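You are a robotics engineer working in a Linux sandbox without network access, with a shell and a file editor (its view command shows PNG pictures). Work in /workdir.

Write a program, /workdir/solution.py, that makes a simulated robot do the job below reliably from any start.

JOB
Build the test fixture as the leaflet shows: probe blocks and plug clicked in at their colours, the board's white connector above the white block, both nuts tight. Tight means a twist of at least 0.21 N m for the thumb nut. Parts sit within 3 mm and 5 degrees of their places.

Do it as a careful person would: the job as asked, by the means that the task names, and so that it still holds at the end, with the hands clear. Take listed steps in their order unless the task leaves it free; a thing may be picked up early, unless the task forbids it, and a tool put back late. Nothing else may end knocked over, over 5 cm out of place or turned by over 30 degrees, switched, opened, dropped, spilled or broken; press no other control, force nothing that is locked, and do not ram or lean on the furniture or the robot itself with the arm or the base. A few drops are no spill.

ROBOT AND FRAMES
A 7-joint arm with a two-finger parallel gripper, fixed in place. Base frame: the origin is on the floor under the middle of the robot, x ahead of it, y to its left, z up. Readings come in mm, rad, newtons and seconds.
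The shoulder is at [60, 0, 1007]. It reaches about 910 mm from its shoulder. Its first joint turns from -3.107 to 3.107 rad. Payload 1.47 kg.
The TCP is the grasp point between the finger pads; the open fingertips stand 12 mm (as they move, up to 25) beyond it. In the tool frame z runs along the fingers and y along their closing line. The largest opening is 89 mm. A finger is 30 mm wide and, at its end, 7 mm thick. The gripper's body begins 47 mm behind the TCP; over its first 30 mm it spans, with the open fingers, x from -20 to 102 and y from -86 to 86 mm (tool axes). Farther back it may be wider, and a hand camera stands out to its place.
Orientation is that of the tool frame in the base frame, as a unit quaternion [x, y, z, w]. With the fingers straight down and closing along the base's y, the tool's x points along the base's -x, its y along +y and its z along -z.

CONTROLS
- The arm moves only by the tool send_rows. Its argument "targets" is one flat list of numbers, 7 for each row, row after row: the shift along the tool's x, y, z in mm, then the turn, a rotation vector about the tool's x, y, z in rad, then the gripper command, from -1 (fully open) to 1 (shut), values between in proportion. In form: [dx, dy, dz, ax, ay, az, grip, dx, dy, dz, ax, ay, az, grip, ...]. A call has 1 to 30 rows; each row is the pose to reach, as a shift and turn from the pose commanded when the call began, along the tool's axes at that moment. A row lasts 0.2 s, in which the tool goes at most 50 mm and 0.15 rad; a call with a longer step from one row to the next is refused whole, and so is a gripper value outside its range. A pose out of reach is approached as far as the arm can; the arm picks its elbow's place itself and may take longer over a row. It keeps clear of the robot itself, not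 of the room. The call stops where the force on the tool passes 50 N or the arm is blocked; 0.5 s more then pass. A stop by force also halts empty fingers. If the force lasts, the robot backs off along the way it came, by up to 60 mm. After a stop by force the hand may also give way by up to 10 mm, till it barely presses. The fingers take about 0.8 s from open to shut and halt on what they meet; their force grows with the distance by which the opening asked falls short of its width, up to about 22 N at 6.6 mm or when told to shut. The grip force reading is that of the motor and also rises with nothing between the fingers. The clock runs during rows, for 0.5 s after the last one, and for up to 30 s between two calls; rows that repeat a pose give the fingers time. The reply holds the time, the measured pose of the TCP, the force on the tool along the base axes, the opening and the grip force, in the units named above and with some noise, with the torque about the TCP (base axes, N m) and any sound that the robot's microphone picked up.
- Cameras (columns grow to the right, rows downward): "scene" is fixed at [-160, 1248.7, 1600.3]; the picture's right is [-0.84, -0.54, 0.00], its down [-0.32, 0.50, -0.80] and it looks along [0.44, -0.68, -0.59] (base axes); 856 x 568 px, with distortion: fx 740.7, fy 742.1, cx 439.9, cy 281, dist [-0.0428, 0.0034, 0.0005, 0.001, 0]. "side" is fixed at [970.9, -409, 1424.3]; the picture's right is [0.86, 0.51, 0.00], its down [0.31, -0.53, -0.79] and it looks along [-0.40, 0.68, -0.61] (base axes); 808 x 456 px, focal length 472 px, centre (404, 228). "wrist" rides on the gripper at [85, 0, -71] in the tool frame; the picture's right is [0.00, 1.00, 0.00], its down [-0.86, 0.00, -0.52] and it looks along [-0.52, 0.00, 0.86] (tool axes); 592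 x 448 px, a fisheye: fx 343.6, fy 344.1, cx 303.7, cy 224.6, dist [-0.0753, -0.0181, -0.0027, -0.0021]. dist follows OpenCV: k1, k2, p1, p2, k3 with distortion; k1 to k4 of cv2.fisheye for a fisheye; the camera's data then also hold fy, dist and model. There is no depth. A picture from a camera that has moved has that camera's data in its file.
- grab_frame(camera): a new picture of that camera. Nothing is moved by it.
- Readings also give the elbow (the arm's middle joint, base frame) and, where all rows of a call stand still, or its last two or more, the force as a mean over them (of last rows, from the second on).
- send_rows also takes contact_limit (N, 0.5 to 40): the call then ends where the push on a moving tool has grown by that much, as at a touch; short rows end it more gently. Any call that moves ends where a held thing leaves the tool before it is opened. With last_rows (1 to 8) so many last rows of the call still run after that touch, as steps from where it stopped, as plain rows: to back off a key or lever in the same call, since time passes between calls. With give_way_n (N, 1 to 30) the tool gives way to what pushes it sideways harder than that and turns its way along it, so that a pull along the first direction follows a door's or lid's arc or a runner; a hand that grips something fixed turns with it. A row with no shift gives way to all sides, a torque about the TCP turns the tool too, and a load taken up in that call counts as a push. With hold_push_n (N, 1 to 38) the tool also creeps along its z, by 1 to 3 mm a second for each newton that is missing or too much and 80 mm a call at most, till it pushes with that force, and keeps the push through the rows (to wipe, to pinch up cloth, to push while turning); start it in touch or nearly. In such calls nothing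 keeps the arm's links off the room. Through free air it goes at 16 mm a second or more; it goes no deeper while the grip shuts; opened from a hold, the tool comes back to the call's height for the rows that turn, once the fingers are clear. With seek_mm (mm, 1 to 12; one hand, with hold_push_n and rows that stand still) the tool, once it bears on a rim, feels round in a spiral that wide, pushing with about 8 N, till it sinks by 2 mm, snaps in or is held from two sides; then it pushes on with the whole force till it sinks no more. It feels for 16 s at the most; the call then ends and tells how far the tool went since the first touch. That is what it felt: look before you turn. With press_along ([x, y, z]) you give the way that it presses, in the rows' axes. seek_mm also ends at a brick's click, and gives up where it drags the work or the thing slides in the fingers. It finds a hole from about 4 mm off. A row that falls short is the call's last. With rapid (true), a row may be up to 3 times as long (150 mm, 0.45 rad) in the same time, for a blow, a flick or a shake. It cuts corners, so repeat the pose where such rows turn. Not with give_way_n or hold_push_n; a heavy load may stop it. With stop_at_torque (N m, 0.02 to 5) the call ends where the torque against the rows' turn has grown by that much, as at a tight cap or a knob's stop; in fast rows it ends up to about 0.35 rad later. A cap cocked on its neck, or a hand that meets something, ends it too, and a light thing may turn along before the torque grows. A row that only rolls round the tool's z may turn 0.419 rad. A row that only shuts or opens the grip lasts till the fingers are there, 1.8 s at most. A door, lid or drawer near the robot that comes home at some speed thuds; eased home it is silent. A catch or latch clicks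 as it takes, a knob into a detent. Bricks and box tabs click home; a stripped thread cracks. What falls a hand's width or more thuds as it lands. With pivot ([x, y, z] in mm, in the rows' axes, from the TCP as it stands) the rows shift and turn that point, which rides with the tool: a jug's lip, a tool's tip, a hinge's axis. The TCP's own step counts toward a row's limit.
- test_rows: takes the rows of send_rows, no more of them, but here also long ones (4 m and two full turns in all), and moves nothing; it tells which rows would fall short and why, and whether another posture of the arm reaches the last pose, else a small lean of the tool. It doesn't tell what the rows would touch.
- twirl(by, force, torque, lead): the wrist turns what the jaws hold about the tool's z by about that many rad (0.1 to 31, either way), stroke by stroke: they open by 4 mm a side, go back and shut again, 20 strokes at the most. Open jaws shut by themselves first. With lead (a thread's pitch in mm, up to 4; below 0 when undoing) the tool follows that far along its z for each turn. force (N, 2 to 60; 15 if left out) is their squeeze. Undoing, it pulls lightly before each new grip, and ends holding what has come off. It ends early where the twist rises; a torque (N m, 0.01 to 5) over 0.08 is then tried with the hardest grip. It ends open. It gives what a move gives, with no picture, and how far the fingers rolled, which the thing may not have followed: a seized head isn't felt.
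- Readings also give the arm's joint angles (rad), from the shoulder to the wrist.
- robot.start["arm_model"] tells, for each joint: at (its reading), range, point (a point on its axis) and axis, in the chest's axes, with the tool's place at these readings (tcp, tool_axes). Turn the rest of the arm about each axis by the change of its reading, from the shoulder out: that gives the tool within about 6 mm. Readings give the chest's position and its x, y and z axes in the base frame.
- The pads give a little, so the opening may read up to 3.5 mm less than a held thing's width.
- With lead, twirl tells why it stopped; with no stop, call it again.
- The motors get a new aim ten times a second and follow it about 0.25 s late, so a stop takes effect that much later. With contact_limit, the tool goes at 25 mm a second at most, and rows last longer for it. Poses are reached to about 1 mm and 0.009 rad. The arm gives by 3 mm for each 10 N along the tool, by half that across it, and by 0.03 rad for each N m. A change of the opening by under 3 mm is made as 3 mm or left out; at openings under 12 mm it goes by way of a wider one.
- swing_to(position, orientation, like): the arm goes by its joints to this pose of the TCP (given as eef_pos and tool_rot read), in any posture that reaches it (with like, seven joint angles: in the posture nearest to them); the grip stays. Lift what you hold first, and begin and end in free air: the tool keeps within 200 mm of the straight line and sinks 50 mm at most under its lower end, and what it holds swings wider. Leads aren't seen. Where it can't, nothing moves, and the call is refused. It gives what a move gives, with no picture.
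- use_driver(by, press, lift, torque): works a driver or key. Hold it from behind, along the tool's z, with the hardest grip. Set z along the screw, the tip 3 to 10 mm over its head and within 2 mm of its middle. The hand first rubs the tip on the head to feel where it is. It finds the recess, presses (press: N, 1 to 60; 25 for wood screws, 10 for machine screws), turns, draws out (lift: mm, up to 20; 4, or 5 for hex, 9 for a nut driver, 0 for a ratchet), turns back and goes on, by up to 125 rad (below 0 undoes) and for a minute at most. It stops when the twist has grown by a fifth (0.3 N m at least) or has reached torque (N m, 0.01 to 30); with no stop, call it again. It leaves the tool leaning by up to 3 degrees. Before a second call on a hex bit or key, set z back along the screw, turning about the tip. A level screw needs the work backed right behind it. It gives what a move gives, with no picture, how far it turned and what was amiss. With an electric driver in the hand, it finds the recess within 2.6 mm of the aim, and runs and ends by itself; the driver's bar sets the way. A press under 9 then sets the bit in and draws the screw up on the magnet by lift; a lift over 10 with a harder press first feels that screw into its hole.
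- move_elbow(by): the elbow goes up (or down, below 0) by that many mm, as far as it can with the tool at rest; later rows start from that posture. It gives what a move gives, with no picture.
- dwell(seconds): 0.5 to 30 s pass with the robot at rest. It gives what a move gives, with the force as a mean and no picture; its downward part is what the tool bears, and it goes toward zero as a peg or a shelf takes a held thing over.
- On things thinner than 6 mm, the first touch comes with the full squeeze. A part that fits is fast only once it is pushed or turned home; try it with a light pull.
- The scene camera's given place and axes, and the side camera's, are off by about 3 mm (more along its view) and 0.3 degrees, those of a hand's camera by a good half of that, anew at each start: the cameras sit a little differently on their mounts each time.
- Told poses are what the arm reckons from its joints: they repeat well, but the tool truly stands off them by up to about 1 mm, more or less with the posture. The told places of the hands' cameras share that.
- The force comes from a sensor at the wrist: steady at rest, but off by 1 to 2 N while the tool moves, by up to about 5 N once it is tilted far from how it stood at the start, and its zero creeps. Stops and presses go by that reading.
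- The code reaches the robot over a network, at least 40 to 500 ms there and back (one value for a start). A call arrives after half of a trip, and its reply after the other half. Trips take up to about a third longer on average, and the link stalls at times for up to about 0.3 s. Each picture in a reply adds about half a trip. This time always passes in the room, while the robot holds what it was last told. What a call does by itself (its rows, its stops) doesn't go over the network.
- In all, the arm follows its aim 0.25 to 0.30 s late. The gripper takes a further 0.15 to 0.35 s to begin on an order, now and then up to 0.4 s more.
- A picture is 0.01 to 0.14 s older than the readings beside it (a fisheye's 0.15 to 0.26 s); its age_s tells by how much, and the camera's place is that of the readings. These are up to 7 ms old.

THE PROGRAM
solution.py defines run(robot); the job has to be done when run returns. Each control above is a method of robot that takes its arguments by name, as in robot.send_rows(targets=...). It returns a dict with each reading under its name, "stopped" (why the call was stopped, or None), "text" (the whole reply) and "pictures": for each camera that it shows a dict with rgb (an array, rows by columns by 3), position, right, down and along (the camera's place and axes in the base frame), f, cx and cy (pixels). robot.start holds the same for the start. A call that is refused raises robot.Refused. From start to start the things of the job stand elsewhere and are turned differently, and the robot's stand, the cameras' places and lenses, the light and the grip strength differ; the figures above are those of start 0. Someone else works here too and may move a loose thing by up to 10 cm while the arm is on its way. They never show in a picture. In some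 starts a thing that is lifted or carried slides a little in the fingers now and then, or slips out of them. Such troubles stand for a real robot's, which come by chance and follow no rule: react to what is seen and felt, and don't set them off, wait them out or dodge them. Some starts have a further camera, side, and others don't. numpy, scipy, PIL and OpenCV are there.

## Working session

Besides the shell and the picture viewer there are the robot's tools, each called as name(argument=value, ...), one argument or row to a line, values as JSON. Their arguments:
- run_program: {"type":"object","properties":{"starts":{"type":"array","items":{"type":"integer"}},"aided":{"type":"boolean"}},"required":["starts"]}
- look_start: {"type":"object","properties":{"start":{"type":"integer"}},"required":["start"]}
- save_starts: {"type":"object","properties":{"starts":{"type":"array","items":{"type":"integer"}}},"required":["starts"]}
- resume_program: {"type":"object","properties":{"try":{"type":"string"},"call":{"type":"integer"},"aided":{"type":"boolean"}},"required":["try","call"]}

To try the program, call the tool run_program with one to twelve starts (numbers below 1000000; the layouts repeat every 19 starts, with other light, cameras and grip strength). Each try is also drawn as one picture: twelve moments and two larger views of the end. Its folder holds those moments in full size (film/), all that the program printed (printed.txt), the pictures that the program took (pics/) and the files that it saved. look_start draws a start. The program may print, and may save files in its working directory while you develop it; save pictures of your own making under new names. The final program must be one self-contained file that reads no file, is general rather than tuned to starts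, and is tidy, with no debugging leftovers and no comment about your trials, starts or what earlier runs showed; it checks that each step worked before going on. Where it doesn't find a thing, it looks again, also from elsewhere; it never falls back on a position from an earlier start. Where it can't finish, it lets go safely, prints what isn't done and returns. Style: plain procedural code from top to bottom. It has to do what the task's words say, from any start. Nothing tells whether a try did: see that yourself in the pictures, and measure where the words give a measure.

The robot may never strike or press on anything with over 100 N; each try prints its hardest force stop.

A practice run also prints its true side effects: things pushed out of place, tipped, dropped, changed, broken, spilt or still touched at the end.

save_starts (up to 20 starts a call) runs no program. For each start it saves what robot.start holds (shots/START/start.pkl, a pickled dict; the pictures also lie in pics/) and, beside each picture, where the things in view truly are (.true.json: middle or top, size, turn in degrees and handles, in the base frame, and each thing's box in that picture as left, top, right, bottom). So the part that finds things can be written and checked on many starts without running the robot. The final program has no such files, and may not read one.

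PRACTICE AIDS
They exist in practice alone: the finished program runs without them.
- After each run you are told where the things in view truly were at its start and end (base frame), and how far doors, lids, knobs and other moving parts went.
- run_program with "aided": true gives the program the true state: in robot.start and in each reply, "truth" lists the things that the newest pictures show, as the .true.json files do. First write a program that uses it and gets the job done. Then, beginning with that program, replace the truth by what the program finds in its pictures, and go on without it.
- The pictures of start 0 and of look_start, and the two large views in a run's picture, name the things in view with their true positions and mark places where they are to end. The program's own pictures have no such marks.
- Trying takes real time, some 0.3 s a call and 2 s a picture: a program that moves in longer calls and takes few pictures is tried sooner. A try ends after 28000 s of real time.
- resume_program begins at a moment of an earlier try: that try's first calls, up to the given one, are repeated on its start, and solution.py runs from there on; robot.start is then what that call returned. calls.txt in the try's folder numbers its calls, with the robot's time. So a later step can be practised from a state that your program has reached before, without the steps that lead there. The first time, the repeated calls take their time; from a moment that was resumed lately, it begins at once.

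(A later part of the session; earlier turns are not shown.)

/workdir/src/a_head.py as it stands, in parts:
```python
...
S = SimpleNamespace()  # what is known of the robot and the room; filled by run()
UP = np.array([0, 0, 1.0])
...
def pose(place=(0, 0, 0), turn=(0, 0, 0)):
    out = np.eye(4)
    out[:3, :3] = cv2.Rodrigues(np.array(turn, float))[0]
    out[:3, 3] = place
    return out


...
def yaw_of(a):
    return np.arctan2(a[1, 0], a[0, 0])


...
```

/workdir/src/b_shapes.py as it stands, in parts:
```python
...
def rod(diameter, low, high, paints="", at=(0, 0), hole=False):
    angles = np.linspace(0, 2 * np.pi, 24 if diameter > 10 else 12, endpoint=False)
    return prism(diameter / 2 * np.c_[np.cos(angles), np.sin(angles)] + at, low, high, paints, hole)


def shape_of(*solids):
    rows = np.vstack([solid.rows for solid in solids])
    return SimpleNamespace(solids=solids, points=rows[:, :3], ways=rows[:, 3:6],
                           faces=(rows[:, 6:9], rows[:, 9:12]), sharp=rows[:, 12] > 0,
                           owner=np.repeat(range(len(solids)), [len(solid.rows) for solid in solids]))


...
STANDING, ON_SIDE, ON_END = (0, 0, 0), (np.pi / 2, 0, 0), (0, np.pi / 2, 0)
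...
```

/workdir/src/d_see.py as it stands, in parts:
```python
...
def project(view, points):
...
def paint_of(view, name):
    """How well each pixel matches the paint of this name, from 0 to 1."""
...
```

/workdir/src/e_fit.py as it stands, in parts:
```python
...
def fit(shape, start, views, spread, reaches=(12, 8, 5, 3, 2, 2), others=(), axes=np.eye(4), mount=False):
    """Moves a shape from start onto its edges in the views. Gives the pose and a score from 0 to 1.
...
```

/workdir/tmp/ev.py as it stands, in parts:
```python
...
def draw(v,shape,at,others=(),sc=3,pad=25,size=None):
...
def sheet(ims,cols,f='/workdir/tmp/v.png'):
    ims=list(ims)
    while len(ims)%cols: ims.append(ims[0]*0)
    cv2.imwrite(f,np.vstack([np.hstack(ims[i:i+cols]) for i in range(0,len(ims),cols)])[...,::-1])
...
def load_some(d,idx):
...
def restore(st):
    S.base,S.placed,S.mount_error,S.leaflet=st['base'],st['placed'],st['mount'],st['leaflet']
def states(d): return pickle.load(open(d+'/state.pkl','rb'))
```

View /workdir/tmp/v.png

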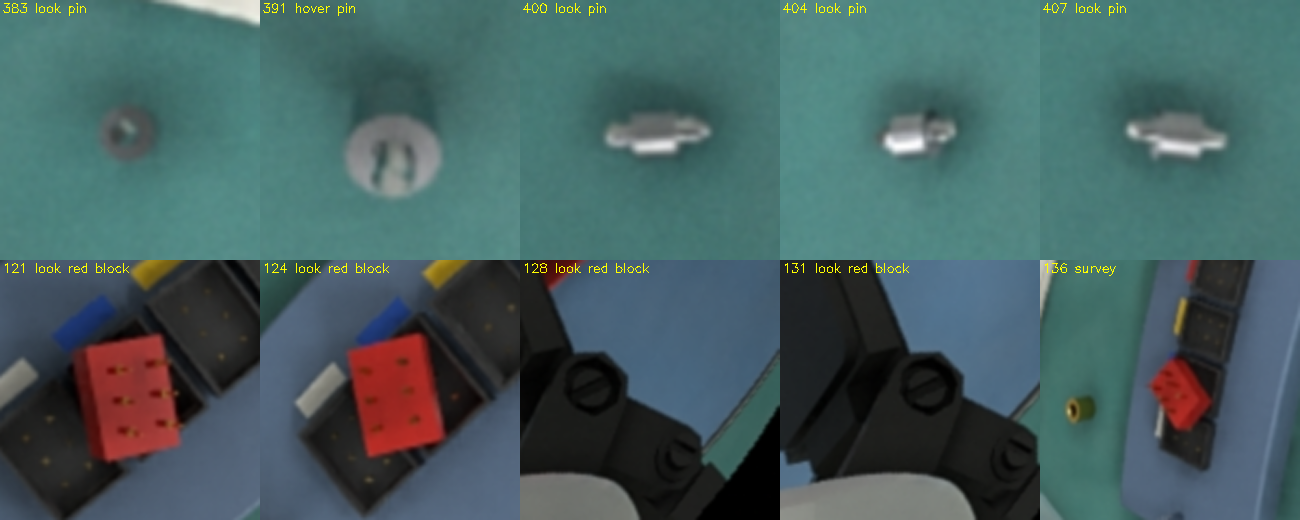

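```bash
cd /workdir && for s in 83 86; do echo "== $s"; sed -n '/located clear plate/,/done clear plate/p' runs/019_start$s/log.txt | sed -E 's/ +/ /g' | cut -c1-150; done; grep -h -A1 "located clear" runs/019_start{77,85,89,95}/log.txt | grep plan; sed -n '/located red/,/slipped/p' runs/019_start79/log.txt | sed -E 's/ +/ /g' | cut -c1-150; sed -n '114,119p' runs/019_start79/calls.txt; sed -n '535,540p' runs/019_start83/calls.txt;  sed -n '691,696p;708,712p;728,733p' runs/019_start86/calls.txt
```

```text
== 83
[524 771s] located clear plate [ 0.43 739.85 757.29] err [ 0.43 -0.15 0.29] tilt 0/0 dyaw -0.4
[524 771s] plan cost 1.4 w 56/72 tip [ 0. -0. 1.5] lean 8 spin -0.1 t 0.5
[532 781s] refit [-0.01 -0.02 -0.06] err [ 0.42 -0.17 0.23] tilt 0/0 dyaw -0.3 hover 0.92
[535 786s] feel left -0.6 F [0.9 0. 1.1] w 72.0 
[537 789s] taken F [ 0.8 0. -0.8] w 56.0 
[539 792s] !! reply None stopped in row 6: the held thing left the tool; the commanded pose is now the measured one [17.2, 559.2, 842.8]
[539 792s] !! travel the clear plate slipped out of the fingers
[539 792s] !! insert the clear plate slipped out of the fingers
[546 800s] look [ 17. 559.] 2
[565 826s] survey 6
[572 836s] look [ 24. 640.] 2
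[572 836s] located clear plate [ 24.08 640.27 757.22] err [0.08 0.27 0.22] tilt 0/0 dyaw -0.2
[572 836s] plan cost 2.0 w 56/72 tip [0. 0. 1.5] lean 0 spin 3.1 t 0.4
[575 844s] refit [-0.17 -0.16 0.01] err [-0.09 0.11 0.23] tilt 0/0 dyaw -0.2 hover 0.99
[578 849s] feel left -0.1 F [ 0.4 -0.6 0.6] w 71.6 
[580 853s] taken F [ 0.8 -0.8 -0.7] w 56.0 
[585 865s] inhand err [-0.01 -0.1 0.63] tilt 0/0 dyaw 0.1 
[591 874s] feel left -0.3 part [ 0.3 -0.1 80.72] F [ 0.5 -0.6 -0.9] w 56.0 
[592 876s] feel left 1.2 part [ 0.5 0.6 60.52] F [ 0.9 -0.4 2.5] w 56.0 
[598 882s] seen 0.92 [ 0.85 0.39 -0.56] [0. 0. 0.] err [-1. 0.05 0.01] tilt 0/0 dyaw -0.0
[598 882s] == done clear plate
== 86
[682 941s] located clear plate [595.15 108.54 756.96] err [-1.85 1.54 -0.04] tilt 0/0 dyaw 0.1
[682 941s] plan cost 1.2 w 56/72 tip [0. 0. 1.5] lean 0 spin 1.2 t 0.5
[689 950s] refit [ 0.07 -0.19 0.12] err [-1.78 1.35 0.08] tilt 0/0 dyaw 0.1 hover 0.89
[692 955s] feel left -0.3 F [ 0.3 0. -0.3] w 72.0 
[694 959s] taken F [ 0.2 0.1 -1.8] w 56.0 
[695 960s] !! move the clear plate slipped out of the fingers
[695 960s] !! travel the clear plate slipped out of the fingers
[695 960s] !! insert the clear plate slipped out of the fingers
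[701 967s] look [595. 108.] 2
[701 967s] located clear plate [595.89 107.11 756.95] err [-2.11 1.11 -0.05] tilt 0/0 dyaw -0.3
[701 967s] plan cost 1.2 w 56/72 tip [0. 0. 1.5] lean 0 spin -1.9 t 0.0
[706 975s] refit [ 0.14 -0.1 0.03] err [-1.97 1.01 -0.02] tilt 0/0 dyaw -0.3 hover 0.98
[709 980s] feel left -0.1 F [ 0.2 0.1 -0.2] w 72.0 
[711 984s] !! reply None stopped in row 3: the held thing left the tool; the commanded pose is now the measured one [594.9, 107.0, 811.0]
[711 984s] !! move the clear plate slipped out of the fingers
[711 984s] !! take the clear plate slipped out of the fingers
[718 994s] look [595. 107.] 2
[718 994s] located clear plate [600.4 107.62 757.02] err [-1.6 1.62 0.02] tilt 0/0 dyaw -0.0
[718 994s] plan cost 2.5 w 56/72 tip [0. 0. 3.] lean 30 spin 1.2 t 0.2
[725 1003s] refit [ 0.08 -0.14 -0.04] err [-1.52 1.48 -0.02] tilt 1/0 dyaw -0.0 hover 0.95
[728 1008s] feel left 0.2 F [-1.3 1.5 0.7] w 71.5 
[730 1011s] taken F [-1.1 1.4 -0.5] w 56.0 
[732 1014s] !! reply None stopped in row 4: the held thing left the tool; the commanded pose is now the measured one [594.1, 45.1, 847.7]
[732 1014s] !! travel the clear plate slipped out of the fingers
[732 1014s] !! insert the clear plate slipped out of the fingers
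[738 1021s] look [594. 45.] 2
[744 1028s] look [601. 94.] 2
[744 1028s] located clear plate [601.25 93.66 756.97] err [-1.75 1.66 -0.03] tilt 0/0 dyaw 0.2
[744 1028s] plan cost 2.1 w 56/72 tip [0. 0. 3.] lean 23 spin -2.0 t 0.1
[749 1036s] refit [ 0.14 0.05 -0.11] err [-1.61 1.72 -0.14] tilt 0/0 dyaw 0.2 hover 0.97
[752 1041s] feel left 0.0 F [ 1.7 -0.7 -1.2] w 72.0 
[754 1044s] taken F [ 1.9 -0.9 -2.3] w 56.0 
[760 1053s] inhand err [-0.71 1.52 -0.54] tilt 0/0 dyaw -0.3 
[766 1061s] feel left -0.5 part [ 0.06 -0.2 80.47] F [ 1.4 0.2 -1.9] w 56.0 
[767 1063s] feel left 5.4 part [-0.8 -0.15 65. ] F [0.6 0.4 0.8] w 56.0 stopped in row 6: the force on the tool changed by as much as was asked; the c
[768 1065s] feel left 5.9 part [-1.14 -0.29 64.88] F [0.8 0.6 0.7] w 56.0 stopped in row 2: the force on the tool changed by as much as was asked; the
[774 1071s] seen 0.95 [-0.04 0.49 3.58] [-0.03 -0.02 0. ] err [-0.71 1.4 -4. ] tilt 0/2 dyaw 0.1
[774 1071s] == done clear plate
[531 713s] plan cost 1.2 w 56/72 tip [0.  0.  1.5] lean 0 spin 1.2 t 0.5
[528 689s] plan cost 1.8 w 56/72 tip [-0.  0.  3.] lean 15 spin 0.7 t 0.5
[537 666s] plan cost 1.1 w 56/72 tip [0.  0.  1.5] lean 0 spin 0.0 t 0.4
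[516 817s] plan cost 2.1 w 56/72 tip [0. 0. 3.] lean 23 spin -0.3 t 0.8
[106 145s] located red block [414.13 -74.62 759.13] err [-0.87 0.38 0.13] tilt 0/0 dyaw 0.3
[106 145s] plan cost 2.3 w 34/50 tip [ 0. 0. -8.] lean 0 spin -0.3 t 0.4
[111 150s] refit [-0.44 -0.28 0.25] err [-1.31 0.11 0.38] tilt 0/0 dyaw 0.3 hover 0.97
[114 154s] feel left 0.1 F [-0.2 0. -1. ] w 50.0 
[116 158s] taken F [-0.1 0.2 -0.8] w 34.0 
[118 162s] !! reply thud stopped in row 15: the held thing left the tool; the commanded pose is now the measured one [476.1, -268.1, 927.5]
[118 162s] !! travel the red block slipped out of the fingers
114 154.3 s send_rows
115 156.3 s send_rows
116 157.5 s send_rows
117 158.8 s send_rows
118 162.2 s send_rows
119 166.6 s send_rows
535 785.5 s send_rows
536 787.7 s send_rows
537 789.1 s send_rows
538 790.1 s send_rows
539 792.4 s send_rows
540 794.0 s send_rows
691 953.2 s send_rows
692 955.2 s send_rows
693 957.3 s send_rows
694 958.6 s send_rows
695 959.6 s send_rows
696 963.2 s send_rows
708 978.1 s send_rows
709 980.1 s send_rows
710 982.0 s send_rows
711 983.5 s send_rows
712 985.2 s send_rows
728 1007.6 s send_rows
729 1009.7 s send_rows
730 1011.1 s send_rows
731 1012.2 s send_rows
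732 1013.6 s send_rows
733 1017.0 s send_rows
```

```bash
cd /workdir
cat > tmp/t24.py <<'E'
from ev import *
d='runs/019_start78'; restore(states(d)[0]); S.shoulder=np.array([60,0,1007.])
D=load_some(d,lambda k,m:m['call'] in(400,404,407,411)); V=[x['v'] for x in D]
at=pose((233,469,747),np.radians(64)*UP)@pose(turn=ON_END); ims=[]
for paints in ('grey steel','grey','white steel'):
  for sh in (shape_of(rod(13.7,-5,5,paints),rod(6,-12.5,12.5,paints)),shape_of(rod(12,-5,5,paints),rod(5.5,-12.2,12.2,paints)),shape_of(rod(10,-5,5,paints),rod(5,-12,12,paints))):
    for VV in(V[:2],V[2:]):
        a,s=fit(sh,at,VV,(20,20,4,.004,.004,.3),(8,5,3,2,2)); print(paints,a[:3,3],round(s,2),np.degrees(yaw_of(a@pose(turn=(0,-np.pi/2,0)))).round(1))
    if paints=='grey steel': ims+=[draw(v,sh,a,size=240,pad=12) for v in V]
for v in V:
    uv=project(v,at[None,:3,3][None])[0,0].astype(int); g=np.dstack([paint_of(v,p) for p in('grey','steel','mat')])[uv[1]-25:uv[1]+25,uv[0]-25:uv[0]+25]
    ims.append(cv2.resize(np.uint8(255*g),(240,240)))
sheet(ims,4)
E
python tmp/t24.py
```

```text
grey steel [233.45 468.97 746.78] 0.35 64.0
grey steel [233.88 468.7  745.69] 0.34 69.5
grey steel [232.45 469.39 746.76] 0.38 62.3
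grey steel [233.71 468.77 747.77] 0.37 67.7
grey steel [230.72 470.28 746.13] 0.39 62.5
grey steel [232.51 469.48 746.24] 0.41 65.1
grey [234.42 468.51 748.47] 0.34 65.9
grey [233.92 468.75 745.64] 0.35 70.3
grey [232.49 469.42 746.88] 0.34 62.0
grey [233.68 468.79 747.88] 0.35 68.0
grey [230.6 470.3 745.8] 0.38 63.0
grey [232.53 469.48 745.97] 0.39 65.6
white steel [231.7  469.81 743.96] 0.38 61.3
white steel [233.75 468.82 744.8 ] 0.36 66.3
white steel [232.55 469.4  747.02] 0.38 61.5
white steel [233.74 468.83 747.78] 0.4 66.2
white steel [231.17 470.07 746.68] 0.39 62.3
white steel [232.64 469.4  746.75] 0.42 65.9
```

View /workdir/tmp/v.png

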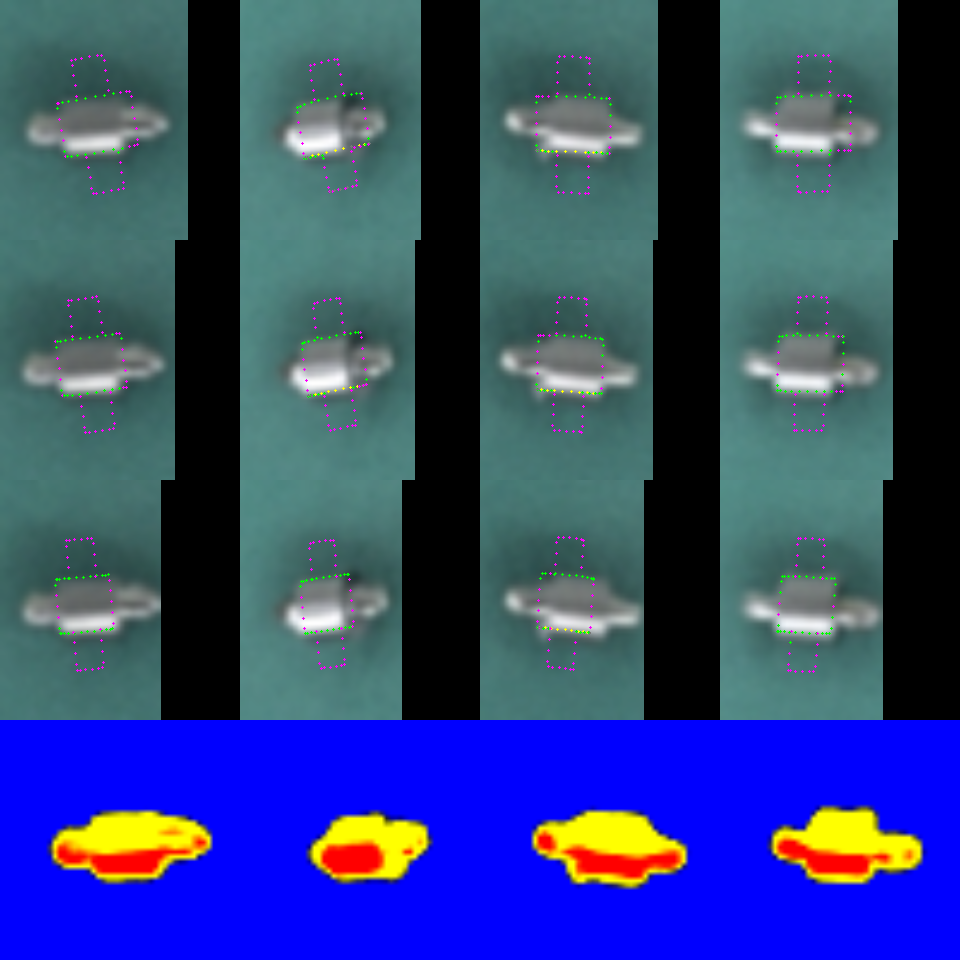

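```bash
cd /workdir && sed -i 's/np.radians(64)/np.radians(154)/' tmp/t24.py && python tmp/t24.py && cat > solution.py <<'E'
import numpy as np
def run(robot):
    def show(tag,r): print(tag,r['eef_pos'],r['force'],r['width'],r['gripper_force'],r.get('heard'),r.get('stopped'))
    def pic():
        r=robot.grab_frame(camera='wrist'); print([(t['centre'],t['tilt']) for t in r['truth'] if 'pin' in t['name']])
    show('start',robot.start); pic()
    show('shut',robot.send_rows(targets=[0,0,0,0,0,0,1])); pic()
E
```

```text
grey steel [233.59 468.16 746.53] 0.65 155.6
grey steel [233.21 467.68 747.08] 0.63 154.2
grey steel [233.49 468.14 747.37] 0.67 155.6
grey steel [233.46 468.41 747.49] 0.63 153.7
grey steel [233.63 468.56 748.59] 0.72 154.4
grey steel [233.5  468.82 748.54] 0.73 153.8
grey [233.58 468.16 746.6 ] 0.63 155.5
grey [233.2  467.63 746.98] 0.61 154.8
grey [233.5  468.12 747.43] 0.65 155.8
grey [233.44 468.39 747.51] 0.61 153.5
grey [233.69 468.51 748.82] 0.72 154.2
grey [233.52 468.79 748.35] 0.71 153.7
white steel [233.58 468.19 746.51] 0.65 155.5
white steel [233.19 467.73 747.13] 0.62 153.8
white steel [233.53 468.16 747.47] 0.67 155.5
white steel [233.48 468.41 747.6 ] 0.62 153.6
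white steel [233.66 468.55 748.7 ] 0.74 154.6
white steel [233.49 468.81 748.67] 0.75 153.7
```

resume_program(
  try="019_start78",
  call=394,
  aided=true,
)

```text
start 78: the program ran to its end; ended at 612 s after 3 calls; force stops 0; side effects: none; picture: runs/020_start78/film.png
truly, at the start (base frame, mm): fixture base middle [525.0, 343.0, 805.0], turned 73.0 degrees; brown carrier plate middle [665.0, 114.0, 756.0], turned -45.0 degrees; sample board middle [757.0, 225.0, 758.0], turned 34.0 degrees; clear pressure plate middle [326.0, 633.0, 757.0], turned -45.0 degrees; short brass spacer middle [154.0, 596.0, 751.0], turned 78.0 degrees; long black spacer middle [427.0, 654.0, 760.0], turned 41.0 degrees; locating pin middle [307.0, 440.0, 752.0], turned 102.0 degrees; short brass spacer middle [230.0, 391.0, 751.0], turned -71.0 degrees; long black spacer middle [242.0, 280.0, 760.0], turned 144.0 degrees; locating pin middle [143.0, 637.0, 752.0], turned -170.0 degrees; red probe block middle [135.0, 427.0, 759.0], turned -67.0 degrees; yellow probe block middle [270.0, 338.0, 759.0], turned 60.0 degrees; blue probe block middle [96.0, 671.0, 759.0], turned 102.0 degrees; white probe block middle [354.0, 413.0, 759.0], turned -33.0 degrees; orange coding plug middle [440.0, 137.0, 753.0], turned 123.0 degrees; thumb nut middle [571.0, 13.0, 748.0], turned -2.0 degrees
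truly, at the end (base frame, mm): fixture base middle [525.0, 343.0, 805.0], turned 73.0 degrees; brown carrier plate middle [526.0, 343.0, 798.0], turned 73.0 degrees; sample board middle [757.0, 225.0, 758.0], turned 34.0 degrees; clear pressure plate middle [326.0, 633.0, 757.0], turned -45.0 degrees; short brass spacer middle [558.0, 447.0, 783.0], turned 137.0 degrees; long black spacer middle [427.0, 654.0, 760.0], turned 41.0 degrees; locating pin middle [233.0, 469.0, 747.0], turned 64.0 degrees; short brass spacer middle [493.0, 240.0, 783.0], turned -151.0 degrees; long black spacer middle [242.0, 280.0, 760.0], turned 144.0 degrees; locating pin middle [501.0, 265.0, 807.0], turned -172.0 degrees; red probe block middle [510.0, 294.0, 793.0], turned -107.0 degrees; yellow probe block middle [520.0, 327.0, 793.0], turned 73.0 degrees; blue probe block middle [530.0, 359.0, 793.0], turned -107.0 degrees; white probe block middle [541.0, 392.0, 793.0], turned -107.0 degrees; orange coding plug middle [543.0, 245.0, 787.0], turned 73.0 degrees; thumb nut middle [571.0, 13.0, 748.0], turned -2.0 degrees
start [306.7, 439.7, 774.2] [-0.3, 0.1, 0.0] 30.4 0.0 None None
[([233.0, 469.0, 747.0], 90), ([501.0, 265.0, 807.0], 0)]
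shut [306.6, 440.1, 774.4] [-0.3, 0.0, 0.2] 0.0 20.9 None None
[([233.0, 469.0, 747.0], 90), ([501.0, 265.0, 807.0], 0)]
```

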